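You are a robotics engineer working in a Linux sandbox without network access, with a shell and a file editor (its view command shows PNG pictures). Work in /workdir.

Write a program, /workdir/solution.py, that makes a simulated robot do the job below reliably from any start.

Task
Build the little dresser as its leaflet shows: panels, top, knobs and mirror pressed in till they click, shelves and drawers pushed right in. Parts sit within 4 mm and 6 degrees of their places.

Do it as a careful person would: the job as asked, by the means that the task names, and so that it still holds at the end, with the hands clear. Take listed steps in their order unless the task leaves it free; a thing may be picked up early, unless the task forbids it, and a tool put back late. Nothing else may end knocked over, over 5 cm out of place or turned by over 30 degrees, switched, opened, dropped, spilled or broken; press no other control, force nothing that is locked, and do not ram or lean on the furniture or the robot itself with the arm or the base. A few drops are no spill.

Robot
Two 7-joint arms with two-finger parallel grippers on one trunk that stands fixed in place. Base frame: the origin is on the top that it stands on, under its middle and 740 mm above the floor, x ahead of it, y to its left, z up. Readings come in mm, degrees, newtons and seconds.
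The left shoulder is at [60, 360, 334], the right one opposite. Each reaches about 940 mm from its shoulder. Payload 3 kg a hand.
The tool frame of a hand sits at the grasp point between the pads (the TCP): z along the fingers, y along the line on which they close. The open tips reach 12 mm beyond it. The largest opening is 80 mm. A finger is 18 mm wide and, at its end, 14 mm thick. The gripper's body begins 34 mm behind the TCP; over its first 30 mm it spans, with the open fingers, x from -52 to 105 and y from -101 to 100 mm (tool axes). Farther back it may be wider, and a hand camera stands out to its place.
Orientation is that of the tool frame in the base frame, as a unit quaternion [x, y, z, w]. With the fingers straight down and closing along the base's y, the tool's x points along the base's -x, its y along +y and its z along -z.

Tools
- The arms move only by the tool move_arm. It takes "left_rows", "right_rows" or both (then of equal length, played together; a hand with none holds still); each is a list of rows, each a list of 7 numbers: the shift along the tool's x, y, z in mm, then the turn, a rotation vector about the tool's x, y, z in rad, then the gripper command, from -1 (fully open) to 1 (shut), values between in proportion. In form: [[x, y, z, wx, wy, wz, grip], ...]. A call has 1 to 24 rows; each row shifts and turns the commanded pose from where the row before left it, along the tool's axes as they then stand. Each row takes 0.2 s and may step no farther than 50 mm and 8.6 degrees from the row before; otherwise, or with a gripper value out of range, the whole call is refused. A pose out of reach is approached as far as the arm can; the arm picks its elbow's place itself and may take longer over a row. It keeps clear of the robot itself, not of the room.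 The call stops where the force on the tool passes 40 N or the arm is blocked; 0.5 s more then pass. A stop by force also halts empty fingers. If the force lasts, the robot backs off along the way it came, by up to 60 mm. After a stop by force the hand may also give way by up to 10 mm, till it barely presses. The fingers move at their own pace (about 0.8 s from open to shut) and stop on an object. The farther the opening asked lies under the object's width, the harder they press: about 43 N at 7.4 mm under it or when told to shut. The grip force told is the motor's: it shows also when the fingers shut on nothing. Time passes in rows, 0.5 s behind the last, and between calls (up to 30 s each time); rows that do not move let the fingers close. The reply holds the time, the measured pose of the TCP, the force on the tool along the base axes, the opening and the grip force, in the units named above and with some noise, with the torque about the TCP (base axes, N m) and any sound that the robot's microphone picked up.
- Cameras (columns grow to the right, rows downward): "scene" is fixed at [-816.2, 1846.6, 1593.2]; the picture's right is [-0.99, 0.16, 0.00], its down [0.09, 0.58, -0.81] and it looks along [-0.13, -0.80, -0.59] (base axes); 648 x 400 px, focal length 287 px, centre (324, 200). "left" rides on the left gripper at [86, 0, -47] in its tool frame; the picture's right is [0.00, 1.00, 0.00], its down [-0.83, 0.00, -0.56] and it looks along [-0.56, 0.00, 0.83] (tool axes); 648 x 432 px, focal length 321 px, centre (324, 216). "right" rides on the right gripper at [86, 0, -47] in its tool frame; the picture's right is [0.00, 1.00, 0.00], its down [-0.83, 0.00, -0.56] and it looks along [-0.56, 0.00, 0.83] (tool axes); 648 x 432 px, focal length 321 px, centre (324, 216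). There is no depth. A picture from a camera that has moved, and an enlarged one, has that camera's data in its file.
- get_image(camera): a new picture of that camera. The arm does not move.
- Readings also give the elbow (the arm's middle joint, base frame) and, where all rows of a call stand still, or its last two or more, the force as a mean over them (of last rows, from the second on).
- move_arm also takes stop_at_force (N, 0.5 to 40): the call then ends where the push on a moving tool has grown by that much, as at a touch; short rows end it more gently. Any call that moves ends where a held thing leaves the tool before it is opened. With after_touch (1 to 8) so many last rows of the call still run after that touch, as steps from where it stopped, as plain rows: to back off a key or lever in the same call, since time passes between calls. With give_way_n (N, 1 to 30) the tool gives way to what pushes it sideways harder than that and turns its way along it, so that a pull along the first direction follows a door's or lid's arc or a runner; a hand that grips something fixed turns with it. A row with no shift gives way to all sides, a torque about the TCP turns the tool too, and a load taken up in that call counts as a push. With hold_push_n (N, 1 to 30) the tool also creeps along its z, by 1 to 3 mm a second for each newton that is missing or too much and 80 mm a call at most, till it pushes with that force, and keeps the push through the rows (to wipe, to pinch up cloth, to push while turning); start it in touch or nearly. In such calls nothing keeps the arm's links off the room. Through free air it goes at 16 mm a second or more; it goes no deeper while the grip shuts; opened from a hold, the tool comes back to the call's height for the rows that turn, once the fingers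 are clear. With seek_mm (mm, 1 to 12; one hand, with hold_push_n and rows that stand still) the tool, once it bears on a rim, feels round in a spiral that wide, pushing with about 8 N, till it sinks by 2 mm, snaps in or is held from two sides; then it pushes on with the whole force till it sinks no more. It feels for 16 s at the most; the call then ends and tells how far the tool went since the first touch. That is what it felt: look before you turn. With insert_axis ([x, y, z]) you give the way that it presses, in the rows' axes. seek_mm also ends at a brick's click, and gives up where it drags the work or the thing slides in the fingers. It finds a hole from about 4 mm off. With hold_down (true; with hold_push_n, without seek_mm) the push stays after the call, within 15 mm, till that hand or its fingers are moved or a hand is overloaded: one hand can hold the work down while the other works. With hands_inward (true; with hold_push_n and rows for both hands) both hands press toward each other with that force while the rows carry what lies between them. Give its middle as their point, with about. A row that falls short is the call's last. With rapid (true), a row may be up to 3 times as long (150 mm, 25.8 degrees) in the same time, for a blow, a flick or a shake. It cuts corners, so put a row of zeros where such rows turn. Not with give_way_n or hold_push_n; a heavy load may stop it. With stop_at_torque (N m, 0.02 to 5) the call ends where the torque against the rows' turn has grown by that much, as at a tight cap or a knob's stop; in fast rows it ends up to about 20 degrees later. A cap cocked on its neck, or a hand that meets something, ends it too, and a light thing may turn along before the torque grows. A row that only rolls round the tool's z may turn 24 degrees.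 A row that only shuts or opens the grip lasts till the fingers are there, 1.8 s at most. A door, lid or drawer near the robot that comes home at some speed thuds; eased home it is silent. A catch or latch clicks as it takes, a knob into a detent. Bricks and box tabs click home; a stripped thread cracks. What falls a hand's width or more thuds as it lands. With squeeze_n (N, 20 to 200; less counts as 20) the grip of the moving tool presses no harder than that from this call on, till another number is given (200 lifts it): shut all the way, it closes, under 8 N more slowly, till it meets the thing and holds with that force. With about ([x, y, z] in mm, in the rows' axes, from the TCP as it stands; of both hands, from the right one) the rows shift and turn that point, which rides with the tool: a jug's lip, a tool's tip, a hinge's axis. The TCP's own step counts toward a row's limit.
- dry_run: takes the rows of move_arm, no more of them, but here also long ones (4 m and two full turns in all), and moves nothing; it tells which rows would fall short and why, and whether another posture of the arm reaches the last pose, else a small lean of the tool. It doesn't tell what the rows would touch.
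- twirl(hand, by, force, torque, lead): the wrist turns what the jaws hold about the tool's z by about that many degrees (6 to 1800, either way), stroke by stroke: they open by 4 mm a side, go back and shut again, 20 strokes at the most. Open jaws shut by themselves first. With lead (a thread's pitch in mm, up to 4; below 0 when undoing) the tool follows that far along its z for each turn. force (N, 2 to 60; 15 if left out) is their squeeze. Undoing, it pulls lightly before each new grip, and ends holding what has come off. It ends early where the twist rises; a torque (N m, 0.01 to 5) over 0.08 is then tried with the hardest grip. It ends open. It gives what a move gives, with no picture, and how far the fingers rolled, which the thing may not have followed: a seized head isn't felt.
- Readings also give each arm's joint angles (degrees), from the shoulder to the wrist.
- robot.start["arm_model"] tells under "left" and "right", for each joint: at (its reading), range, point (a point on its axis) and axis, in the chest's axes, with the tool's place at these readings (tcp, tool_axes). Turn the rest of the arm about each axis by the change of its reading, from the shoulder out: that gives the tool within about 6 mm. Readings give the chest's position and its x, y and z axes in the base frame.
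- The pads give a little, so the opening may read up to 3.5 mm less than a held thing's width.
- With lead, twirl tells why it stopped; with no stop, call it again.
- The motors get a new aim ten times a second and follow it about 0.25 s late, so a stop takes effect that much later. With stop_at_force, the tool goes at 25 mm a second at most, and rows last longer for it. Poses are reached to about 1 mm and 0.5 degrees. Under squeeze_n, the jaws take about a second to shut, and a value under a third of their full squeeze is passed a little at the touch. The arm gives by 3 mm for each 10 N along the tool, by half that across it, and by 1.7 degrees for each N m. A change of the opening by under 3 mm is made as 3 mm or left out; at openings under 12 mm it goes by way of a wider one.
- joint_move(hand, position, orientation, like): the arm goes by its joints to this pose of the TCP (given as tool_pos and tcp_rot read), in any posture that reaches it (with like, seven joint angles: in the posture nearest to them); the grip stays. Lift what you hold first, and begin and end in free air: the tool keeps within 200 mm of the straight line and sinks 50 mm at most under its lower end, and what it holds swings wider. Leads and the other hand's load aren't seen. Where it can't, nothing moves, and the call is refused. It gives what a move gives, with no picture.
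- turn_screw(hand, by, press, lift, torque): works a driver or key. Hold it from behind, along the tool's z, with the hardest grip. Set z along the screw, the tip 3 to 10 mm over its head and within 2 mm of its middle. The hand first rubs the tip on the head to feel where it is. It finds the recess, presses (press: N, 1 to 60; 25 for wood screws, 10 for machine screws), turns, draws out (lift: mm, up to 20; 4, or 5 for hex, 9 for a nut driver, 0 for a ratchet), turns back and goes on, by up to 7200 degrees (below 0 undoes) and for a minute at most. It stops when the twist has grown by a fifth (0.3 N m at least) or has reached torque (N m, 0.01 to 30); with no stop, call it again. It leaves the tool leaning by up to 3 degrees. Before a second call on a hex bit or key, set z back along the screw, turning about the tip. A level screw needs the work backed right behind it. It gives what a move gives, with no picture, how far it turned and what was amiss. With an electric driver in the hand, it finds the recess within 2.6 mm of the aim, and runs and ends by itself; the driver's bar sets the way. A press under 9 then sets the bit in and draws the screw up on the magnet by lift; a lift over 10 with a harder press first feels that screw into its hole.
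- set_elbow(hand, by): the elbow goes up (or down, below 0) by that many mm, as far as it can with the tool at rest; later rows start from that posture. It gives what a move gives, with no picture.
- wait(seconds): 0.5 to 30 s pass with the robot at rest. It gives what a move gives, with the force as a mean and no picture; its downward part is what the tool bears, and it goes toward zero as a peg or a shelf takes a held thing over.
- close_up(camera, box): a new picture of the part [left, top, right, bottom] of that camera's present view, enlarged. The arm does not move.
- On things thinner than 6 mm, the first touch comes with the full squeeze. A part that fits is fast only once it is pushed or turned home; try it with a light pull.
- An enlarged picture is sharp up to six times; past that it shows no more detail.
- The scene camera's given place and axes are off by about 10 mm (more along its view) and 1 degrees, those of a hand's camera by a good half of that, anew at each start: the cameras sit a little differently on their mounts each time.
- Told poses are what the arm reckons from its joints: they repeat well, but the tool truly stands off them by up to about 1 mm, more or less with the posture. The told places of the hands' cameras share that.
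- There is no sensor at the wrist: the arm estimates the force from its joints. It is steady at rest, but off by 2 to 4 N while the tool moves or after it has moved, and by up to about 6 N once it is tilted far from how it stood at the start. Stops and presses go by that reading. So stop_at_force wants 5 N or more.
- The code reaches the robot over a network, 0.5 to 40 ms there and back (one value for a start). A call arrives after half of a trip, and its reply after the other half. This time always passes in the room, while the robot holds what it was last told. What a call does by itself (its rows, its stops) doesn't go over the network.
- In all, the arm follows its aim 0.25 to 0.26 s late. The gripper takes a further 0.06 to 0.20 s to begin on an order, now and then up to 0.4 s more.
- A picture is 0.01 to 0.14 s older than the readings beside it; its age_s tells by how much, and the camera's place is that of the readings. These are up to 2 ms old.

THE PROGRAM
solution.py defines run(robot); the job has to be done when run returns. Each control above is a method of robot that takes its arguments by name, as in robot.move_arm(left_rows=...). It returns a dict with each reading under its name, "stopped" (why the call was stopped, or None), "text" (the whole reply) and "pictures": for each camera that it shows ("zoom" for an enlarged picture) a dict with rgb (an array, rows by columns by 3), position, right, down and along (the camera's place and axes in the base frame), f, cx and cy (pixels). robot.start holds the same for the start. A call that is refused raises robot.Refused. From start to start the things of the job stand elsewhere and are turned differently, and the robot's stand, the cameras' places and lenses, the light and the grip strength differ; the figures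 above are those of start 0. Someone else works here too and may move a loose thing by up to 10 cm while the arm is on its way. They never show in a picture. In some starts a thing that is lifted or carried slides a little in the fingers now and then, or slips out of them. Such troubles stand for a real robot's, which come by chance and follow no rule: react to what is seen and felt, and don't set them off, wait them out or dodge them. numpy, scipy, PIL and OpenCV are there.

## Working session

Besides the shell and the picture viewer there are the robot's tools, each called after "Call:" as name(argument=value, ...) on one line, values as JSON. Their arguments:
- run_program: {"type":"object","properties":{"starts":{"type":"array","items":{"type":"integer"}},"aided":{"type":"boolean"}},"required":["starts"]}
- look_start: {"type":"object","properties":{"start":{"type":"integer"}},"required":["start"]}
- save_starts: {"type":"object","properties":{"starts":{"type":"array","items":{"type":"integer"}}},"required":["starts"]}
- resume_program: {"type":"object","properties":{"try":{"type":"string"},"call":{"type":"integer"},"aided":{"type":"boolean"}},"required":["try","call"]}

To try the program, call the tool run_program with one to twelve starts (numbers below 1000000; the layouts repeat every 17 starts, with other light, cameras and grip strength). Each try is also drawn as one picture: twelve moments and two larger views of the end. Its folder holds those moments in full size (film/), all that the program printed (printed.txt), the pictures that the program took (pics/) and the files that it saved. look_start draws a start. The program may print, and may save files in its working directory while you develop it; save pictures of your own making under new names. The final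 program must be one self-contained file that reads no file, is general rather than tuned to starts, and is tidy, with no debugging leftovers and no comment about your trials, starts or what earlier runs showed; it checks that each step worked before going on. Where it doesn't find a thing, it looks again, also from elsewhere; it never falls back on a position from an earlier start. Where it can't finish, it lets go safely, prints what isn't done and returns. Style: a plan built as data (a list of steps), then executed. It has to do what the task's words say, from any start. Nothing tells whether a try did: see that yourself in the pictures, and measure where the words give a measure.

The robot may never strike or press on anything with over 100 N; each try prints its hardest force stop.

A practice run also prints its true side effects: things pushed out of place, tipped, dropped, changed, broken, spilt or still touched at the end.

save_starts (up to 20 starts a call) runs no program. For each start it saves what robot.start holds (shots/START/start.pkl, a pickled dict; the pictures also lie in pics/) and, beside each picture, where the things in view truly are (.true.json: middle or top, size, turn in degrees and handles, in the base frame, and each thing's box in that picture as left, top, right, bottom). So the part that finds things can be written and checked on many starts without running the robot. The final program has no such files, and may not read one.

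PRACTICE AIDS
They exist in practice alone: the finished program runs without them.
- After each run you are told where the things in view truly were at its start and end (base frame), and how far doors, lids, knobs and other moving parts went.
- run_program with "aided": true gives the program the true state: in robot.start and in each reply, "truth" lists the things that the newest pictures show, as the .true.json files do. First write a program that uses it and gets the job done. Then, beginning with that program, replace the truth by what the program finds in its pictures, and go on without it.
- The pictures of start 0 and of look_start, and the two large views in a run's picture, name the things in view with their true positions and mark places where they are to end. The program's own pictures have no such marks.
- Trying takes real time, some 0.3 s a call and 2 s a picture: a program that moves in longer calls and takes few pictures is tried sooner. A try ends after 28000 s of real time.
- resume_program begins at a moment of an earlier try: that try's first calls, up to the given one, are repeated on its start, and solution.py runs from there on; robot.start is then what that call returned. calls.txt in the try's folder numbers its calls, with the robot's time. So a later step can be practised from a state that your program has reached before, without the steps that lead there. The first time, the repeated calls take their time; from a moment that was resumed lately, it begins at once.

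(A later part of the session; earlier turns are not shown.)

```bash
cd /workdir && sed -n 420,800p src/job.py
```

```text
            motion = lambda T: [place @ inv(start) @ T for place in (via, goal)]
            option = next(filter(None, (self.pickup(hand, part, grip, motion, True) for grip in grips for hand in self.hands)), None)
            if option:
                return option, motion
        return None, None

    def touches(self, part, points, headings, lean, back=None):
        """Grips with the closed fingertips all but on a part: they aim at the points, and come along their own axis or from back."""
        for point, heading, roll in itertools.product(points, headings, (0, 180, 90, 270)):
            tool = shift(*point) @ turn("z", heading) @ turn("y", lean) @ shift(z=12) @ DOWN @ turn("z", roll)
            tools = [shift(*k * (-tool[:3, 2] if back is None else back)) @ tool for k in range(0, 110, 2)]
            gaps = self.room.gap(placed(tools, finger_balls(0)), [(part.shape, part.T)], False)
            if gaps.min() < 0 and gaps[-1] > 3:
                yield Grip(inv(part.T) @ tools[np.flatnonzero(gaps <= 3)[-1] + 1], 0, 0, 0, None)

    def drags(self, part):
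        """(grip, hand) for pressing the closed fingertips on a part that lies flat, the most central first."""
        thin = part.shape.half.argmin()
        if part.shape.round or abs(part.T[2, thin]) < 0.8:
            return []
        offsets = sorted(itertools.product(*[[0] if axis == thin else (0, -0.6, 0.6) for axis in range(3)]), key=np.linalg.norm)
        points = apply(part.T, part.shape.middle + part.shape.half * offsets)
        grips = itertools.chain(self.touches(part, points, (0, 30, 60), 0), self.touches(part, points, range(0, 360, 30), 25))
        pairs = ((grip, hand) for grip in grips for hand in self.hands if self.pickup(hand, part, grip, lambda T: []))
        return list(itertools.islice(pairs, 70))

    def escapes(self, part):
        """Straight shifts of a part, the best first: to where it can be taken, or else to where it has room and has not been."""
        ground, bodies, skin = self.room.ground([part, *self.hands]), self.room.bodies([part]), skin_balls([(part.shape, part.T)], 15)
        here, lying, ways = footing(part), bedded(part.shape, part.T, 35, 60), []
        for heading, far in itertools.product(range(0, 360, 20), (50, 90, 140, 200, 270)):
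            way = far * (here @ turn("z", heading))[:3, 0]
            spare = self.room.gap(placed([shift(*k * way) for k in np.linspace(0, 1, far // 8)], skin), bodies, lift=50)
            if spare.min() > min(spare[0], 0) - 8 and spare[-1] > min(spare[0], 3) \
                    and all(apart(shift(*way) @ here, T) > 45 for T in self.visited):
                takeable = self.holds_with(part, shift(*way) @ lying, lambda: spare[-1] > 3 and self.takeable(part))
                cost = self.remoteness((here[:3, 3] + way)[None, :2], 480)[0] - ground(skin[:, :3] + way).mean() / 4 \
                    + far / 100 - 20 * takeable
                ways.append((cost, way))
        return [way for _, way in sorted(ways, key=lambda pair: pair[0])]

    def pushes(self, part, way):
        """Where the closed fingertips may be set against a part to push it along way."""
        middle, heading = apply(part.T, part.shape.middle), np.degrees(np.arctan2(way[1], way[0]))
        return [grip for rise, lean in itertools.product((-1, 15, -12), (0, -20))
                for grip in self.touches(part, [(*middle[:2], max(middle[2] + rise, 1 - lean / 5))], [heading], lean, -unit(way))]

    def shoving(self, part):
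        """For getting a part out of a tight place: an option, its motion, and whether the fingertips drag the part or push it.

        A part that lies on something is rather pushed, as dragging takes that along."""
        drags, ways = self.drags(part), self.escapes(part)
        tries = list(itertools.product(ways, (True, False) if part.name in PLATES else (False, True)))
        if apply(part.T, part.shape.middle)[2] > part.shape.half.min() + 8:
            tries.sort(key=lambda pair: pair[1])
        for way, dragging in tries:
            motion = lambda T: [shift(*way) @ T]
            for grip, hand in drags if dragging else itertools.product(self.pushes(part, way), self.hands):
                option = self.pickup(hand, part, grip, motion, True)
                if option:
                    return option, motion, dragging
        return None, None, False

    def closing(self, drawer):
        """An option and its motion for pushing a drawer of the standing dresser home with the closed fingertips."""
        way = (6 - drawer.local[1, 3] - 52) * self.dresser.T[:3, 1]
        points, heading = apply(drawer.T, [(x, 18.5, 0) for x in (-28, 28)]), np.degrees(np.arctan2(way[1], way[0]))
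        grips = (grip for lean in (-45, -60, -30, -72) for grip in self.touches(drawer, points, [heading], lean, -unit(way)))
        motion = lambda T: [shift(*way) @ T]
        return next(filter(None, (self.pickup(hand, drawer, grip, motion, True) for grip in grips for hand in self.hands)), None), motion

    def pry_option(self, part):
        options = [self.pickup(hand, part, grip, prying, True) for hand in self.hands for grip in self.ranked(PRY_GRIPS, part)]
        return min(filter(None, options), key=lambda option: option.cost, default=None)

    def backstops(self, part):
        """The footings along the panel block at which a shelf can be stood up, first the near ones where that has not been tried."""
        block, ground = self.all("panel block")[0], self.room.ground([part, *self.hands])
        effort = lambda place: apart(place, footing(part)) + 100 * sum(apart(place, T) < 25 for T in self.visited)
        for place in sorted((block.T @ turn("z", a) @ T for a in (0, 180) for T in BACKSTOPS), key=effort):
            if ground(apply(place @ shift(y=-8) @ FLAT_SHELF, SHELF.skin(15))).min() > 3 \
                    and self.holds_with(part, place @ FLAT_SHELF, lambda: self.pry_option(part)) \
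                    and self.holds_with(part, place @ UPRIGHT_SHELF, lambda: any(self.picks(part, SHELF_GRIPS))):
                yield place

    def is_seated(self, part, seat):
        """Whether a part sticks in a seat, home or not."""
        offs = [untwist(inv(self.dresser.T @ spot.seat) @ part.T) for spot in self.seats(part.name, seat)]
        return any((np.abs(off) < (3, 7 if part.name == "drawer" else 3, KINDS[part.name].entry - 3, 7, 7, 16)).all() for off in offs)

    def asides(self, block, check):
        """Spots for a block that leave it near its first place."""
        places = [self.homes.get(block, block.T) @ shift(x, y)
                  for x, y in ((-36, 0), (36, 0), (-25, -25), (25, 25), (-25, 25), (25, -25), (0, 0))]
        bare = lambda: self.room.gap(placed([block.T], skin_balls([(block.shape, HERE)], 8)), self.room.bodies([block]), lift=50)[0] > 2
        return [Spot(T, None, 0, lambda T=T: self.holds_with(block, T, lambda: bare() and check())) for T in places]

    def clearings(self, parts, seat):
        """(option, thing) for moving a thing that keeps the hands from one of the parts or from their seat."""
        if parts[0].parent in self.hands or not self.room.need:
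            return
        block, dresser = self.all("knob block")[0], self.dresser
        hemmed = [part for part in parts if not self.takeable(part)]
        checks = [lambda: self.transfer(parts[0], self.seats(parts[0].name, seat), 1)]
        for part in hemmed:
            if apart(part.T, block.T) < 150:
                yield self.transfer(block, self.asides(block, partial(self.takeable, part)), 1), block
            if apart(footing(part), dresser.T) < 220:
                checks.append(partial(self.takeable, part))
        for check in checks * int(dresser.T[2, 2] > 0.9):
            yield self.transfer(dresser, itertools.islice(self.stages(dresser, HERE, check), 20), 1), dresser

    def shunting(self, parts):
        """An option and its motion for sliding the lying dresser to where it can be filled and raised, and these parts taken."""
        dresser, centre = self.dresser, level(self.dresser.T @ shift(z=80))
        near = [part for part in parts if apart(footing(part), centre) < 250]
        good = lambda: all(map(self.takeable, near)) and self.tip_option(tipping(90, 0)) and self.fillable()
        if leaning(dresser.T) < 45 or any(hand.held for hand in self.hands) or good():
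            return None, None
        skin, bodies = skin_balls([(self.room.whole(dresser), dresser.T)], 15), self.room.bodies([dresser])
        for yaw, far, heading in itertools.product((0, -20, 20), (50, 80, 120), range(0, 360, 30)):
            goal = shift(*far * turn("z", heading)[:3, 0]) @ centre @ turn("z", yaw)
            way = [place @ inv(centre) for place in trace([centre, goal], 15, 5)]
            spare, motion = self.room.gap(placed(way, skin), bodies, lift=50), lambda T: [step @ T for step in way[1:]]
            if spare.min() >= min(4, spare[0] - 1) and self.holds_with(dresser, way[-1] @ dresser.T, good):
                option = self.tip_option(motion)
                if option:
                    return option, motion
        return None, None


# ---------------------------------------------------------------- building

class Builder(Planner):
    """Carries the steps out."""

    # -- taking and setting down

    def grasp(self, option, part, motion):
        """Looks at a part once more and grips it, in a posture from which it can be moved as motion says."""
        hand, grip = option.hand, option.grip
        hand.enter(self.pick_way(part, grip, motion), option.postures)
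        hand.open(grip.opening)
        view = hand.look(self.room.corners(part), 20)
        self.measure(part.root, [view])
        if part.root is not part and not self.adjust(part, view, (0.7, 0.4, 0.3, 0.4, 0.3, 0.3)):
            raise Missing(part)
        T = part.T
        self.failures.append((part, grip.T))
        hand.glide(T @ grip.T @ shift(z=-28), step=15, stop_at_force=15)
        hand.settle(T @ grip.T @ shift(z=-28))
        if not hand.move(hand.aim @ shift(z=28), step=5, stop_at_force=10):
            if apart(hand.T, T @ grip.T) > 2.5:
                raise Trouble(f"something keeps the fingers from the {part.name}")
            hand.move(hand.aim @ shift(z=-0.5))
        hand.open(0)
        log("grip", part.name, hand.name, hand.width, untwist(inv(T @ grip.T) @ hand.T))
        if not abs(hand.width - grip.width) < 5.5 or hand.width < 1.2:
            self.let_go(hand, grip.opening)
            raise Trouble(f"the {part.name} is not between the fingers")
        off = untwist(inv(T @ grip.T) @ hand.T) * (1, 0, 1, 0, 1, 0)
        part.local, part.parent, self.grips[hand] = inv(grip.T @ twist(off)), hand, grip
        self.origin = T[:2, 3]
        self.failures.clear()

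    def check_hold(self, hand):
        part = hand.held
        if hand.width < max(1.2, self.grips[hand].width - 8):
            log("LOST", part.name, hand.width, self.sounds[-2:])
            part.put(part.T)
            raise Missing(part, self.origin, (self.origin + part.T[:2, 3]) / 2)

    def regard(self, hand, view=None, limit=6):
        """Corrects how the part lies in the fingers. Tells whether that is as before, within limit mm and degrees.

        Edge-on, a panel shows little of that and other plates nothing; nor does the dresser as it is tipped.
        A knob that cannot be made out is no longer fit to be seated so."""
        self.check_hold(hand)
        part, before, grip = hand.held, hand.held.local, self.grips[hand]
        narrow = edge_on(part, grip)
        covered = part.shape.round \
            and hidden((hand.T @ hand.camera)[:3, 3], apply(part.T, part.shape.points), self.around(part)).mean() > 0.2
        if narrow and part.name in ("shelf", "mirror") or part.name == "knob" and grip.short is None or covered or self.tilting:
            return True
        shape, others = self.room.whole(part), self.around(part) * (not part.shape.round)

        def fits(view, tries):
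            return [Fit(shape, hand.T @ slip @ before, [view], (slide, 0.3, slide * (slide > 2 or not shape.round), 0.4, swing, 0.4),
                        others, inv(before) @ turn("y", -61)) for slip, slide, swing in tries]
        kept, slid = fits(view or hand.look(self.room.corners(part), 20), [(HERE, 0.4, 0.3) if narrow else (HERE, 1.5, 1.5), (HERE, 6, 4)])
        fit = slid if slid.weight > kept.weight + (0.08 if narrow or shape.round else 0.02) else kept
        if fit.score < 0.58 and not shape.round:
            slips = sagging(hand.T) + [turn("y", a) for a in range(-80, 81, 10)]
            fit = max([fit, *fits(hand.look(), [(slip, 7, 4) for slip in slips])], key=lambda other: other.weight + 0.08 * (other is fit))
        log("in hand", part.name, fit.score, untwist(inv(hand.T) @ fit.T @ inv(before)))
        if shape.round and fit.score < 0.52:
            self.grips[hand] = grip._replace(short=None)
            return False
        if fit.score > 0.45:
            part.put(fit.T, hand)
        return np.abs(untwist(part.local @ inv(before))).max() < limit

    def verify_hold(self, hand, view=None, limit=6):
        if not self.regard(hand, view, limit):
            raise Trouble(f"the {hand.held.name} has slid in the fingers")

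    def let_go(self, hand, opening):
        hand.aim = hand.T
        hand.open(opening)
        hand.glide(hand.aim @ shift(z=-25), step=10)
        hand.glide(hand.aim @ shift(z=-45))

    def set_down(self, hand, part, spot, height=30):
        hand.glide(shift(z=height) @ spot.T @ inv(part.local), stop_at_force=12)
        self.verify_hold(hand, limit=6 if height > 12 else 18)
        hand.settle(shift(z=12) @ spot.T @ inv(part.local), part.local)
        hand.move(shift(z=-12.5) @ hand.aim, step=3, stop_at_force=10)
        self.check_hold(hand)
        log("set down", untwist(inv(spot.T) @ part.T))
        if part.T[2, 3] - spot.T[2, 3] > (12 if spot.tumbles or part.name == "knob" else 3):
            raise Trouble(f"the {part.name} does not come down on the table")
        part.put(shift(*(part.T - spot.T)[:2, 3]) @ spot.T)
        self.let_go(hand, max(45 * spot.tumbles, self.grips[hand].opening))
        if spot.tumbles:
            self.visited.append(spot.T)
            raise Missing(part)
        view = hand.look(self.room.corners(part), 20)
        if part.name == "knob":
            fit = self.knob_at(apply(part.T, (0, 0, 6.5)), view, self.around(part))
            log("knob now", fit.score, untwist(inv(part.T) @ fit.T))
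            if fit.score < 0.55:
                raise Missing(part)
            part.put(fit.T)
        self.measure(part, [view])

    # -- parts that the jaws cannot take as they lie

    def drag(self, hand, way):
        """Presses the fingertips on what lies under the first pose of way, and takes that along through the others."""
        hand.glide(way[0] @ shift(z=-12), stop_at_force=12)
        hand.move(way[0] @ shift(z=12), step=2, stop_at_force=8)
        touch = inv(way[0]) @ hand.T
        hand.move(*[T @ touch for T in way[1:]], step=10, angle=6, hold_push_n=10)
        log("dragged", untwist(touch), untwist(inv(way[-1]) @ hand.T), hand.read("ft_force"))
        hand.aim = hand.T

    def shove(self, part):
        """Moves a part aside with the fingertips, and sees where that and what it lay against have gone. Tells whether there was a way."""
        option, motion, dragging = self.shoving(part)
        if not option:
            return False
        hand, way = option.hand, self.pick_way(part, option.grip, motion)
        log("shove", part.name, dragging, untwist(way[1]), (way[2] - way[1])[:3, 3])
        hand.open(0)
        hand.enter(way, option.postures)
        if dragging:
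            self.drag(hand, way[1:])
        elif hand.move(way[1] @ shift(z=-30)) and hand.move(way[1], step=5, stop_at_force=10):
            hand.move(way[2], step=5, stop_at_force=10)
        self.visited.append(footing(part))
        part.put(motion(part.T)[-1])
        hand.move(hand.aim @ shift(z=-105))
        self.find_again(part)
        for block in self.all("panel block") + self.all("knob block"):
            if apart(block.T, self.visited[-1]) < 2 * block.shape.half.max():
                self.measure(block, [self.overlook(block.T[:2, 3]).look(self.room.corners(block), 40)])
        return True

    def shunt(self, *parts):
        """Slides the lying dresser to a better place, and away from these parts. Tells whether it did."""
        dresser = self.dresser
        option, motion = self.shunting(parts)
        if option:
            log("shunt", untwist(motion(dresser.T)[-1]))
            self.grasp(option, dresser, motion)
            option.hand.move(*motion(option.hand.aim), step=8, stop_at_force=22)
            dresser.put(bedded(self.room.whole(dresser), dresser.T, 10, 10))
            self.leave_dresser(option.hand)
        return bool(option)

    def slide(self, part, goal):
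        """Drags a flat shelf along till its footing is at goal. Tells whether there was a way."""
        option, motion = self.sliding(part, goal)
        if not option:
            return False
        hand = option.hand
        hand.enter(self.pick_way(part, option.grip, motion), option.postures)
        hand.open(option.grip.opening)
        self.measure(part, [hand.look(self.room.corners(part), 20)])
        self.drag(hand, self.pick_way(part, option.grip, motion)[1:])
        hand.glide(hand.aim @ shift(z=-105))
        part.put(motion(part.T)[-1])
        self.measure(part, [hand.look(self.room.corners(part), 25)])
        return True

    def pry(self, part, place):
        """Pushes a flat shelf to a place along the panel block, and raises it there by its other edge. Tells whether a hand could."""
        block, option = self.all("panel block")[0], self.pry_option(part)
        if not option:
            return False
        hand, place = option.hand, inv(block.T) @ place

        def measure_both():
            view = hand.look(np.vstack([self.room.corners(part), self.room.corners(block)]))
            self.measure(block, [view])
            self.measure(part, [view])
        hand.enter(self.pick_way(part, option.grip, prying), option.postures)
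        hand.open(option.grip.opening)
        measure_both()
        place, start = block.T @ place, bedded(SHELF, part.T) @ option.grip.T
        log("lies", untwist(inv(place) @ footing(part)))
        self.failures.append((part, option.grip.T))
        self.visited.append(place)
        hand.glide(shift(z=15) @ start, step=15, stop_at_force=15)
        hand.settle(shift(z=15) @ start)
        hand.move(shift(z=-15) @ hand.aim, step=3, stop_at_force=8)
        hand.settle(start)
        hand.move(*[hand.aim @ inv(start) @ T @ option.grip.T for T in prying(place @ FLAT_SHELF)], step=4, stop_at_force=20)
        hand.glide(shift(z=6) @ hand.aim, step=1)
        hand.glide(hand.aim @ shift(z=-100))
        part.put(place @ UPRIGHT_SHELF)
        measure_both()
        return True

    def stand_up(self, part):
        """A flat shelf is too wide for the jaws: slides it to the panel block, or pries it up there. Tells whether anything was done."""
        if part.name != "shelf" or abs(part.T[2, 1]) < 0.998 or part.T[2, 3] > 5:
            return False
        for place in self.backstops(part):
            alike = [part.T @ shift(z=44) @ turn(axis, 180) @ shift(z=-44) for axis in "xyz"]
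            part.put(bedded(SHELF, max([part.T, *alike], key=lambda T: np.trace(inv(place @ FLAT_SHELF) @ T)), 5, 5))
            off = untwist(inv(place) @ part.T @ inv(FLAT_SHELF))
            there = (np.abs(off[[0, 1, 5]]) < (18, 20, 10)).all()
            if self.pry(part, place @ shift(x=off[0])) if there else self.slide(part, place @ shift(y=-8)):
                return True
        return False

    # -- fitting

    def press(self, hand, most, deepest, relax=True):
        """Down in small steps till it clicks, bears with most newtons, or the TCP is at deepest."""
        heard = len(self.sounds)
        while hand.read("ft_force")[2] - min(self.tare, 2) < most and hand.T[2, 3] > deepest and hand.T[2, 3] - hand.aim[2, 3] < 16:
            if not hand.move(shift(z=-1.5) @ hand.aim) or self.clicked(heard):
                break
            log("  press", hand.T[2, 3] - deepest, hand.read("ft_force")[2] - self.tare)
        if relax:
            hand.move(hand.T)

    def right_itself(self, hand):
        """Eases the grip for a moment, so that a part that is cocked in its seat can settle."""
        hand.open(self.grips[hand].opening)
        hand.open(0)

    def clicked(self, since):
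        return any("snap" in sound for sound in self.sounds[since:])

    def look_from_aside(self, hand, part, spot):
        """Has the other hand see how a held part stands to its seat. Tells whether it could."""
        seat, other = self.lead(part, spot, 0), hand.other
        points = np.vstack([self.room.corners(part), self.room.corners(self.dresser)])
        facing = np.degrees(np.arctan2(seat[1, 1], seat[0, 1]))
        bearings = sorted(facing + np.array([25, -25, 155, 205, 55, -55, 125, 235]), key=lambda a: turn("z", a)[:3, 0] @ hand.T[:3, 2])
        with hand.keeping_still():
            if other.held or not other.watch((part.T + seat)[:3, 3] / 2 + (0, 0, 20), bearings, (35, 55), hand.q):
                return False
            view = other.look(points)
            other.park()
        self.measure(self.dresser, [view])
        pivot, before = inv(part.local), part.T
        tries = [(HERE, 1.5, 1), (HERE, 5, 5), (HERE, 5, 15)] + [(slip, 4, 4) for slip in sagging(hand.T)]
        fits = [Fit(part.shape, hand.T @ slip @ part.local, [view], (slide, 1, slide, 0.4, swing, 0.4), self.around(part), pivot)
                for slip, slide, swing in tries]
        fit = max(fits, key=lambda fit: fit.proof)
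        log("aside", fit.score, untwist(inv(before) @ fit.T))
        if fit.score > 0.5:
            part.put(fit.T, hand)
        if np.abs(untwist(inv(before) @ part.T)[3:]).max() > 8:
            raise Trouble(f"the {part.name} has swung in the fingers")
        return fit.score > 0.5
```

```bash
cd /workdir && sed -n 800,1160p src/job.py; cat src/main.py
```

```text
    def line_up(self, hand, part, spot, views, aside):
        """Brings a part right over its seat by sight: with the views so far and one more, or by the other hand's camera.

        Tells whether it got there."""
        kind, tool = KINDS[part.name], lambda height: self.lead(part, spot, height) @ inv(part.local)
        hand.glide(tool(kind.entry + 22))
        if not (aside and self.look_from_aside(hand, part, spot)):
            near = hand.look(np.vstack([self.room.corners(part), apply(self.lead(part, spot, 0), part.shape.boxes.reshape(-1, 3))]), 25)
            self.verify_hold(hand, near)
            if self.shows(hand, self.dresser):
                self.measure(self.dresser, views + [near], 1.5)
        if not hand.move(tool(kind.entry + 14), tool(max(kind.entry + 3.1, 12.1 * (part.name == "side"))), step=4, stop_at_force=10):
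            return False
        hand.glide(tool(kind.entry + 2.5), step=3)
        tip = shift(z={"shelf": 0, "drawer": -89}.get(part.name, -kind.entry))
        hand.settle(tool(kind.entry + 2.5), part.local @ tip)
        return True

    def feel_in(self, hand, part, spot, seek):
        """Lowers a part into its seat, and presses it home or as far as the fingers can go. Tells whether it went."""
        kind, short, heard = KINDS[part.name], self.grips[hand].short, len(self.sounds)
        height = lambda: (part.T - self.lead(part, spot, 0))[2, 3]
        descend = lambda to, step, force: hand.move(shift(z=to - height()) @ hand.aim, step=step, stop_at_force=force)
        self.tare = hand.read("ft_force")[2]
        descend(max(kind.entry - 6, short), 2, 8)
        log("entered", height(), hand.read("ft_force"))
        if height() > kind.entry - 3 and seek and not self.clicked(heard):
            hand.move(hand.aim, hand.aim, hold_push_n=10, seek_mm=4, insert_axis=(-hand.aim[2, :3]).tolist())
            hand.aim = hand.T
            log("seek", height(), self.reading["stopped"])
        if height() < kind.entry - 3:
            for force in (8, 16):
                if height() > short + 4 and descend(short + 3, 5, force):
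                    break
            if short:
                descend(short, 2, 10)
            elif height() < 5 and not self.clicked(heard):
                self.press(hand, 31 if kind.clicks else 9, hand.T[2, 3] - height() - 6)
                if kind.clicks and not self.clicked(heard) and height() < 3:
                    self.right_itself(hand)
                    self.press(hand, 31, hand.T[2, 3] - height() - 6)
        self.check_hold(hand)
        log("in", height(), self.sounds[heard:])
        part.fitted = self.clicked(heard) if kind.clicks else not short and height() < 4
        if part.fitted or short and height() < min(short + 4, kind.entry - 3):
            part.put(self.lead(part, spot, 0 if part.fitted else max(height(), 0)), self.dresser)
        return part.parent is self.dresser

    def insert(self, hand, part, spot):
        """Puts a held part into its seat and lets go."""
        sees, views = self.shows(hand, self.dresser), []
        if sees:
            views.append(hand.look(self.room.corners(self.dresser)))
            self.measure(self.dresser, views)
        self.verify_hold(hand)
        for attempt in range(4):
            aside = not sees or attempt >= (1 if part.name in PLATES else 2)
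            if self.line_up(hand, part, spot, [] if attempt else views, aside) \
                    and self.feel_in(hand, part, spot, attempt or part.name == "knob"):
                return self.let_go(hand, self.grips[hand].opening)
            hand.glide(shift(z=(self.lead(part, spot, KINDS[part.name].entry + 22) - part.T)[2, 3]) @ hand.T, step=5)
        self.grips[hand] = self.grips[hand]._replace(short=None) if part.name == "knob" else self.grips[hand]
        raise Trouble(f"the {part.name} does not go in")

    def ease_in(self, hand, tool, aside):
        """Draws a drawer off the edge on which it has caught, and pushes on to tool. aside: how far it sits off the middle."""
        for way in ((-1.3 * aside, 0, -2), (-0.5 * aside, 0, -2.5), (0, 0, 5)):
            self.press(hand, 5, tool[2, 3] - 1, relax=False)
            hand.move(shift(*self.dresser.T[:3, :3] @ way) @ hand.aim, step=1)
            if hand.move(shift(z=tool[2, 3] - hand.aim[2, 3]) @ hand.aim, step=2, stop_at_force=8):
                return

    def push_home(self, part, seat):
        """Presses a part that is in its seat with the closed fingertips."""
        kind, option, dresser = KINDS[part.name], self.push_option(part), self.dresser
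        hand, way = option.hand, self.pick_way(part, option.grip, lambda T: [])
        hand.open(0)
        hand.enter(way, option.postures)
        view = hand.look(self.room.corners(dresser))
        proud = (part.T - dresser.T @ seat)[2, 3]
        if not kind.clicks:
            self.adjust(part, view, (2, 2.5, 5, 0.5, 0.5, 1.3), [shift(z=-sunk) @ part.T for sunk in np.arange(0, proud + 5, 10)])
        self.measure(dresser, [view])
        if not self.adjust(part, view, (1.5, 1.5, 1, 0.5, 0.5, 0.5)) or not self.is_seated(part, seat):
            part.put(part.T)
            raise Missing(part)
        home = shift(z=(dresser.T @ seat - part.T)[2, 3]) @ part.T
        tool = shift(z=-2) @ home @ option.grip.T
        hand.glide(shift(z=20) @ part.T @ option.grip.T)
        self.tare, heard = hand.read("ft_force")[2], len(self.sounds)
        hand.move(tool, step=3, stop_at_force=8)
        if not self.clicked(heard) and (hand.T - tool)[2, 3] < 6:
            self.press(hand, 31 if kind.clicks else 7, tool[2, 3] - 5)
        if not kind.clicks and (hand.T - tool)[2, 3] > 2:
            self.ease_in(hand, tool, (inv(dresser.T) @ part.T)[0, 3])
        above = (hand.T - tool)[2, 3]
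        log("pushed", above, self.sounds[heard:])
        part.fitted = self.clicked(heard) or abs(above) < (0.8 if kind.clicks else 2)
        hand.glide(way[0])
        if not part.fitted:
            raise Trouble(f"the {part.name} is not home")
        part.put(home, dresser)
        self.adjust(part, hand.look(self.room.corners(part)), (1.5, 1.5, 0, 0.3, 0.3, 1))

    def carry(self, option, part):
        hand, self.latest = option.hand, part
        log("carry", part.name, hand.name, option.cost, untwist(option.grip.T), option.spot.seat is None and untwist(option.spot.T))
        pick, motion = self.skimming(option, part)
        if pick:
            self.grasp(pick, part, motion)
            hand.move(*[T @ inv(part.local) for T in motion(part.T)], step=20, stop_at_force=20)
            self.check_hold(hand)
            if apart(part.T, option.spot.T) < 25:
                return self.set_down(hand, part, option.spot, 12)
        elif hand.held is not part:
            lift = self.lift(part)
            self.grasp(option, part, lift)
            hand.glide(*lift(hand.aim))
            self.check_hold(hand)
        way = self.place_way(part, option.grip._replace(T=inv(part.local)), option.spot)
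        hand.enter(way, hand.postures(way, self.room.riders(hand)))
        self.check_hold(hand)
        if option.spot.seat is None:
            self.set_down(hand, part, option.spot)
        else:
            self.insert(hand, part, option.spot)

    # -- the steps

    def fit(self, name, seat):
        """Gets a loose part of this kind into its seat; if need be by way of places on the table, or after moving the dresser."""
        for _ in range(7):
            if any(part.fitted and apart(part.T, self.dresser.T @ seat) < 8 for part in self.all(name)):
                return
            for hand in self.hands:
                if hand.held and hand.held.name != name:
                    self.put_aside(hand.held)
            for part in self.loose(name):
                if part.astray and not part.parent:
                    self.reconsider(part, seat)
            parts = [part for part in self.loose(name) if part.parent in self.hands]
            seated = [part for part in self.loose(name) if not parts and self.is_seated(part, seat)]
            if seated:
                seated[0].put(seated[0].T, self.dresser)
                self.push_home(seated[0], seat)
                continue
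            parts = parts or sorted(self.loose(name), key=lambda part: (part is not self.latest, self.hardship(part, part.T)))
            moves = itertools.chain(((self.next_move(part, seat), part) for part in parts), self.clearings(parts, seat),
                                    ((self.unloading(part), part) for part in parts
                                     if self.room.need and (part.astray or part.parent in self.hands)))
            option, part = next((move for move in moves if move[0]), (None, None))
            strays = [part for part in parts if part.astray and not part.parent]
            remedies = ((1, self.stand_up, strays), (1, self.shunt, strays), (2, self.shove, strays), (3, self.shunt, parts))
            if option:
                if part.name == "knob block":
                    self.homes.setdefault(part, part.T)
                self.carry(option, part)
            elif not any(remedy(part) for need, remedy, these in remedies if self.room.need >= need for part in these):
                break
        raise Cramped(f"no grip gets the {name} to its place")

    def reconsider(self, part, seat):
        """Where a stray part looks the same the other way up, takes it to be so if that helps: a shelf anywhere, a drawer in its seat."""
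        if part.name == "shelf":
            part.put(min((part.T, part.T @ UPENDED_SHELF), key=lambda T: self.hardship(part, T)))
        if part.name == "drawer" and self.holds_with(part, part.T @ UPENDED_DRAWER, lambda: self.is_seated(part, seat)):
            part.put(part.T @ UPENDED_DRAWER)

    def put_aside(self, thing):
        """Sets a thing down that was being moved out of the way."""
        spots = self.asides(thing, lambda: True) if thing in self.homes else self.stages(thing, HERE, lambda: True)
        option = self.transfer(thing, spots, 1)
        if not option:
            raise Cramped(f"there is no place for the {thing.name}")
        self.carry(option, thing)

    def hardship(self, part, T):
        """How hard a part is to take in the pose T."""
        with self.supposing(part, T, part.parent):
            return min((pick.cost for pick in itertools.islice(self.picks(part, self.grips_of(part)), 2)), default=np.inf)

    def make_room(self):
        """Stands the dresser where it can be laid down and filled. If it has fallen on its back and no hand can raise it, it stays so."""
        dresser = self.dresser
        if self.tilting or not dresser.parent and leaning(dresser.T) > 45 and self.tip_option(tipping(90, 0)):
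            self.tip(0)
        if dresser.parent or leaning(dresser.T) < 45 and not self.workable():
            option = self.transfer(dresser, self.sites(), 2)
            if not option:
                raise Cramped("there is no room to lay the dresser down")
            self.carry(option, dresser)

    def tip(self, end):
        """Tips the dresser to an angle, also from half way."""
        dresser = self.dresser
        if not self.tilting:
            if not dresser.parent and abs(leaning(dresser.T) - end) < 10:
                return
            if dresser.parent or end and self.room.need > 1 and not self.tip_option(tipping(leaning(dresser.T), end)):
                self.make_room()
            if not end and self.room.need > 2:
                self.shunt()
            option = self.tip_option(tipping(leaning(dresser.T), end))
            if not option:
                raise Cramped("no hand can tip the dresser")
            self.grasp(option, dresser, tipping(leaning(dresser.T), end))
        hand = dresser.parent
        hand.move(*[T @ inv(dresser.local) for T in tipping(leaning(dresser.T), end)(dresser.T)], step=8, angle=5, stop_at_force=22)
        self.check_hold(hand)
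        if abs(leaning(dresser.T) - end) > 7:
            hand.move(shift(z=2) @ hand.aim)
            raise Trouble("the dresser has caught while being tipped")
        dresser.put(level(dresser.T @ inv(tipped(end))) @ tipped(end))
        log("tipped", hand.read("ft_force"))
        self.leave_dresser(hand)

    def leave_dresser(self, hand):
        self.let_go(hand, self.grips[hand].opening)
        corners = self.room.corners(self.dresser)
        self.measure(self.dresser, [self.overlook(corners.mean(0)[:2], 480).look(corners, 30)])

    def close(self, drawer):
        """Pushes a drawer that has slid out of the standing dresser back in. Tells whether a hand could."""
        option, motion = self.closing(drawer)
        if option:
            hand, way = option.hand, self.pick_way(drawer, option.grip, motion)
            log("close", hand.name, drawer.local[:3, 3], untwist(way[1]))
            hand.open(0)
            hand.enter(way, option.postures)
            hand.glide(way[1] @ shift(z=-20), stop_at_force=10)
            hand.settle(way[1] @ shift(z=-20))
            hand.move(*[T @ inv(way[1] @ shift(z=-20)) @ hand.aim for T in way[1:]], step=2.5, stop_at_force=8)
            hand.move(way[1], step=2.5)
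            hand.glide(way[0])
            drawer.fitted = True
        return bool(option)

    def look_over(self):
        """Sees that the drawers of the standing dresser are in, and pushes those in that are not, if it can."""
        self.view_front()
        for _ in range(4):
            if not any(self.close(drawer) for drawer in self.loose("drawer") if drawer.parent):
                return
            self.view_front()

    def view_front(self):
        """Looks at the front of the standing dresser. A drawer that has slid out no longer counts as fitted."""
        dresser, corners = self.dresser, self.room.corners(self.dresser)
        bearings = np.degrees(np.arctan2(dresser.T[1, 1], dresser.T[0, 1])) + np.array([25, -25, 0, 50, -50])
        hand = next((hand for slope in (50, 68) for hand in self.nearest(dresser.T[:2, 3])
                     if hand.watch(corners.mean(0), bearings, [slope])), None)
        view = (hand or self.overlook(apply(dresser.T, (0, -130, 0))[:2], 480)).look(corners, 50)
        self.measure(dresser, [view])
        for drawer in sorted(self.all("drawer"), key=lambda drawer: -drawer.T[2, 3]):
            for knob in self.all("knob"):
                if apart(knob.T, drawer.T @ shift(y=18.5)) < 8:
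                    knob.put(knob.T, drawer)
            if drawer.fitted:
                seat = min((dresser.T @ step.seat for step in FILLING if step.part == "drawer"), key=lambda T: apart(T, drawer.T))
                drawer.put(seat @ shift(x=(inv(seat) @ drawer.T)[0, 3]), dresser)
            shape, others = self.room.whole(drawer), self.around(drawer)
            home, *out = [Fit(shape, drawer.T @ shift(z=z), [view], (0.6, 0.4, 0.6 + 2 * bool(z), 0.2, 0.3, 0.2), others)
                          for z in (0, *range(6, 70, 6))]
            fit = max(out, key=lambda fit: fit.weight)
            log("front", home.score, home.weight, fit.score, fit.weight, untwist(inv(drawer.T) @ fit.T)[2])
            if drawer.parent and fit.score > 0.5 and fit.weight > home.weight + 0.08 and apart(fit.T, drawer.T) > 2.5:
                drawer.fitted = False
                drawer.put(fit.T, dresser)
            elif drawer.parent and home.score < 0.25 and not self.loose("drawer"):
                drawer.fitted = False
                drawer.put(drawer.T)
                raise Missing(drawer)

    def stand_clear(self):
        for hand in self.hands:
            if not hand.park():
                raise Unreachable(f"the {hand.name} arm does not get clear")

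    # -- when something goes wrong

    def back_off(self):
        """Takes the hands away from whatever they are close to."""
        for hand in self.hands:
            hand.aim = hand.T
            if hand.held:
                self.regard(hand)
            if hand.held is not self.dresser and hand.fits([hand.T] * 2, hand.opening, load=self.room.riders(hand), margin=25) < 0:
                hand.move(shift(z=70) @ hand.T if hand.held else hand.T @ shift(z=-70), step=15, stop_at_force=20)

    def attempt(self, step):
        """Does a step, and after a setback finds out how things stand and tries again. Tells whether it is done."""
        self.room.assume(0)
        lost = None
        for hand in self.hands:
            hand.barred.clear()
        for trial in range(18):
            try:
                if trial:
                    self.back_off()
                if lost:
                    self.find_again(lost.thing, *lost.places)
                    lost = None
                step.action(self)
                return True
            except (Trouble, self.robot.Refused, ValueError, IndexError) as trouble:
                print(f"{step.words}: {trouble}")
                log("TROUBLE", trouble)
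                lost = trouble if isinstance(trouble, Missing) else lost
                if isinstance(trouble, Cramped):
                    if self.room.need > 3:
                        break
                    self.room.assume(self.room.need + 1)
        return False

    def give_up(self):
        """Lowers whatever the hands hold till it rests, lets go and stands clear."""
        for hand in self.hands:
            part, hand.aim = hand.held, hand.T
            if part:
                with suppress(Trouble, self.robot.Refused):
                    option = self.unloading(part)
                    if option:
                        hand.enter(self.place_way(part, option.grip, option.spot))
                hand.move(shift(z=-self.room.corners(part)[:, 2].min() - 2) @ hand.aim, step=10, stop_at_force=8)
                part.put(part.T)
                with suppress(Trouble):
                    self.let_go(hand, self.grips[hand].opening)
        with suppress(Trouble, self.robot.Refused):
            self.back_off()
        with suppress(Trouble, self.robot.Refused):
            self.stand_clear()


Step = namedtuple("Step", "words action part seat", defaults=(None, None))
FLOORS = (18, 60.7, 102.7)


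def fitting(words, part, seat):
    return Step(words, lambda builder: builder.fit(part, seat), part, seat)


FILLING = [Step("lay the dresser on its back", lambda builder: builder.tip(90)),
           *[fitting(f"slide shelf {k + 1} in", "shelf", shift(0, 41, z) @ turn("x", 90)) for k, z in enumerate((58.9, 100.9))],
           *[fitting(f"push drawer {k + 1} in", "drawer", shift(0, -52, z + 0.5) @ turn("x", 90)) for k, z in enumerate(FLOORS)],
           *[fitting(f"press knob {k + 1} in", "knob", shift(0, -52, z + 18.8) @ turn("x", 90)) for k, z in enumerate(FLOORS)],
           Step("stand the dresser up", lambda builder: builder.tip(0)),
           Step("see that the drawers have stayed in", Builder.look_over)]
PLAN = [Step("find the kit", Builder.survey),
        fitting("press the back panel in", "back", shift(0, 44, 18)),
        *[fitting(f"press the {which} side in", "side", shift(x, -3, 18) @ turn("z", 90)) for which, x in (("left", -59), ("right", 59))],
        fitting("press the top on", "top", shift(z=140)),
        Step("stand the dresser where there is room", Builder.make_room),
        *FILLING,
        fitting("press the mirror in", "mirror", shift(0, 24, 168)),
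        Step("see that the drawers are still in", Builder.look_over),
        Step("stand clear", Builder.stand_clear)]


def run(robot):
    builder, todo, repeats = Builder(robot), list(PLAN), 2
    while todo and builder.attempt(todo[0]):
        if todo.pop(0) is FILLING[-1] and builder.loose("drawer") and repeats:
            todo[:0], repeats = FILLING, repeats - 1
    if todo:
        builder.give_up()
        print("Not done:", "; ".join(step.words for step in todo))
    else:
        print("Not done: a drawer does not stay in" if builder.loose("drawer") else "The dresser is built.")
```

```bash
cd /workdir && cat off.py && cat src/head.py | sed -n 1,102p && sed -n 1,120p runs/100_start191/log.txt | cut -c1-170 | tail -n 90
```

```text
import pickle,time
exec(''.join(open(f'/workdir/src/{n}.py').read() for n in('head','kit','kin','edge','see','hand','stock','job'))+open('/workdir/x0.py').read()+open('/workdir/dbg.py').read())
class Fake:
    class Refused(Exception): pass
    def __init__(s,n): s.start=pickle.load(open(f'/workdir/shots/{n}/start.pkl','rb'))
exec(open('/workdir/tw.py').read())
"""Builds the little dresser.

The job is PLAN, a list of steps near the end of this file; run() has a Builder carry them out in turn.
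The carcass is pressed together standing, laid on its back to take the shelves, drawers and knobs from above,
and stood up again for the mirror. Parts are found by their colour in the hands' cameras, and measured by fitting
their edges. Each part counts as fitted by its click or by the depth that it reached.

Lengths are in mm, angles in degrees (the joints' in radians), forces in N. A pose is a 4 x 4 matrix.
"""
import itertools
from collections import namedtuple
from contextlib import contextmanager, suppress
from functools import partial

import cv2
import numpy as np
from scipy import ndimage
from scipy.optimize import least_squares
from scipy.sparse.csgraph import dijkstra
from scipy.spatial.transform import Rotation as Rot


# ---------------------------------------------------------------- geometry

def unit(v):
    v = np.asarray(v, float)
    return v / np.linalg.norm(v, axis=-1, keepdims=True)


def pose(p=(0, 0, 0), R=np.eye(3)):
    T = np.eye(4)
    T[:3, :3], T[:3, 3] = R, p
    return T


def shift(x=0.0, y=0.0, z=0.0):
    return pose((x, y, z))


def turn(axis, degrees):
    return pose(R=Rot.from_euler(axis, degrees, degrees=True).as_matrix())


def twist(v):
    """The pose of a shift (mm) and a rotation vector (degrees)."""
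    return pose(v[:3], Rot.from_rotvec(v[3:6], degrees=True).as_matrix())


def untwist(T):
    return np.r_[T[:3, 3], Rot.from_matrix(T[:3, :3]).as_rotvec(degrees=True)]


def apply(T, points):
    return np.asarray(points, float) @ T[:3, :3].T + T[:3, 3]


inv = np.linalg.inv
HERE, DOWN = np.eye(4), turn("y", 180)


def level(T):
    """The place on the table under a frame, headed like its x axis."""
    return shift(*T[:2, 3]) @ turn("z", np.degrees(np.arctan2(T[1, 0], T[0, 0])))


def apart(A, B):
    return np.linalg.norm((A - B)[:3, 3])


def between(A, B, step=30.0, angle=8.0):
    """The poses after A up to B, in even steps of at most step mm and angle degrees."""
    spin = Rot.from_matrix(A[:3, :3].T @ B[:3, :3]).as_rotvec()
    d = B[:3, 3] - A[:3, 3]
    n = int(max(1, np.ceil(np.linalg.norm(d) / step), np.ceil(np.degrees(np.linalg.norm(spin)) / angle)))
    return [pose(A[:3, 3] + d * k / n, A[:3, :3] @ Rot.from_rotvec(spin * k / n).as_matrix()) for k in range(1, n + 1)]


def trace(poses, step=30.0, angle=8.0):
    """A polyline of poses, filled in."""
    return [poses[0]] + [T for A, B in zip(poses, poses[1:]) for T in between(A, B, step, angle)]


def carried(Ts, points):
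    """The points as they lie in each of the frames Ts."""
    Ts = np.asarray(Ts)
    return points @ Ts[:, :3, :3].transpose(0, 2, 1) + Ts[:, None, :3, 3]


class Trouble(Exception):
    """Something did not go as planned."""


class Cramped(Trouble):
    """There is no room for what has to be done or seen."""


class Bumped(Trouble):
    """An arm has met something on its way."""


class Unreachable(Trouble):
    """An arm does not get to a pose."""
done 0 True clock 121.70 cpu 17.56
== 1 press the back panel in
carry back left 9.66 [0.0 0.0 116.0 0.0 150.0 0.0] False
  pic 26
measure panel block 0.79 [-0.8 1.6 0.0 0.0 0.0 -0.1]
adjust back 0.82 [0.2 -0.1 0.0 -0.1 0.0 0.1]
grip back left 4.80 [-0.0 0.8 0.1 0.1 0.2 -0.2]
shows plinth 60
  pic 27
in hand back 0.87 [-0.1 0.1 0.1 0.1 -0.0 0.4]
  pic 28
measure plinth 0.87 [0.9 1.3 -0.1 -0.0 -0.0 0.4]
aside 0.77 [-0.6 -0.7 -0.3 -0.1 0.5 -0.1]
entered 3.18 [-0.2 -0.2 -0.6]
  press 7.88 1.00
  press 7.58 4.40
  press 7.28 10.30
  press 7.08 14.60
in 0.57 ['heard: snap']
done 1 True clock 191.00 cpu 3.33
== 2 press the left side in
carry side left 7.47 [0.0 0.0 116.0 -178.5 -0.0 23.5] False
  pic 29
measure panel block 0.83 [0.8 -0.9 0.1 0.0 -0.1 0.0]
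adjust side 0.83 [-0.4 -0.0 -0.1 0.0 0.0 -0.1]
grip side left 4.80 [-0.1 0.2 -0.1 0.4 -0.0 -0.2]
  STOP 208.50 stopped in row 4 (left hand): the held thing left the tool; the commanded pose is now the measured one None [-102.2 64.2 93.7 105.2 -65.9 101.4 -184.8] [502
TROUBLE the left hand did not get where it should
LOST side 0.00 ['heard: snap']
TROUBLE the side is not where it was
  pic 30
  pic 31
  pic 32
  pic 33
again side [499.3 727.4 0.0] 4 0.74 187.38 [495.9 713.9 26.0 -19.1 4.8 -7.3]
TROUBLE no grip gets the side to its place
TROUBLE no grip gets the side to its place
carry side left 9.14 [0.0 0.0 116.0 0.0 180.0 0.0] False
  pic 34
measure side 0.84 [0.2 0.6 0.0 0.1 -0.0 -0.5]
grip side left 15.20 [0.1 1.5 -1.1 -0.5 -0.0 -0.3]
TROUBLE the side is not between the fingers
carry side left 7.40 [0.0 0.0 116.0 -0.0 -165.0 -0.0] False
  pic 35
measure side 0.74 [-0.4 -5.8 -0.0 0.0 -0.0 1.0]
grip side left 15.20 [1.0 1.7 -1.0 -1.1 -0.2 -0.6]
TROUBLE the side is not between the fingers
shove side False [546.2 704.6 108.3 -138.7 -84.3 14.9] [-44.4 23.0 0.0]
  pic 36
  pic 37
  pic 38
  pic 39
again side [470.4 730.5 0.0] 4 0.74 215.54 [471.5 722.3 27.9 1.0 20.0 172.9]
  pic 40
measure panel block 0.68 [-1.2 -7.6 0.1 -0.0 -0.0 0.4]
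carry side left 7.54 [0.0 0.0 116.0 178.5 0.0 23.5] False
  pic 41
measure side 0.82 [0.3 0.2 -0.0 -0.0 0.0 -0.4]
grip side left 10.70 [0.2 0.4 0.5 -0.6 0.1 -0.4]
TROUBLE the side is not between the fingers
carry side left 7.01 [0.0 0.0 116.0 173.9 0.0 46.6] False
  pic 42
measure side 0.54 [1.3 -4.9 0.0 0.1 -0.0 -0.0]
grip side left 10.70 [0.4 0.3 -0.0 -0.6 -0.3 -0.9]
TROUBLE the side is not between the fingers
carry side left 8.87 [37.0 0.0 112.0 180.0 0.0 0.0] False
  pic 43
measure side 0.55 [-3.2 -4.1 0.0 0.0 -0.0 -1.8]
grip side left 4.40 [-0.4 -0.0 0.4 0.1 0.1 0.3]
shows plinth 224
  pic 44
measure plinth 0.86 [-0.3 0.5 0.2 0.0 0.0 0.7]
  pic 45
in hand side 0.85 [-0.0 0.3 -0.0 -0.1 -0.0 0.1]
  pic 46
in hand side 0.80 [0.1 0.1 0.0 -0.0 0.1 -0.0]
shows plinth 125
measure plinth 0.84 [0.2 -0.0 0.1 0.0 0.1 0.0]
entered 2.42 [-0.4 0.4 -1.8]
in 2.58 []
  pic 47
measure plinth 0.74 [1.1 0.8 0.2 -0.1 -0.1 0.6]
adjust side 0.81 [-0.9 -0.2 -0.3 -0.1 0.0 -0.1]
  press 8.93 6.80
  press 8.93 7.80
  press 8.83 10.80
  press 8.73 12.20
pushed 3.13 ['heard: snap']
  pic 48
adjust side 0.80 [2.0 0.1 0.0 0.0 0.0 0.1]
```

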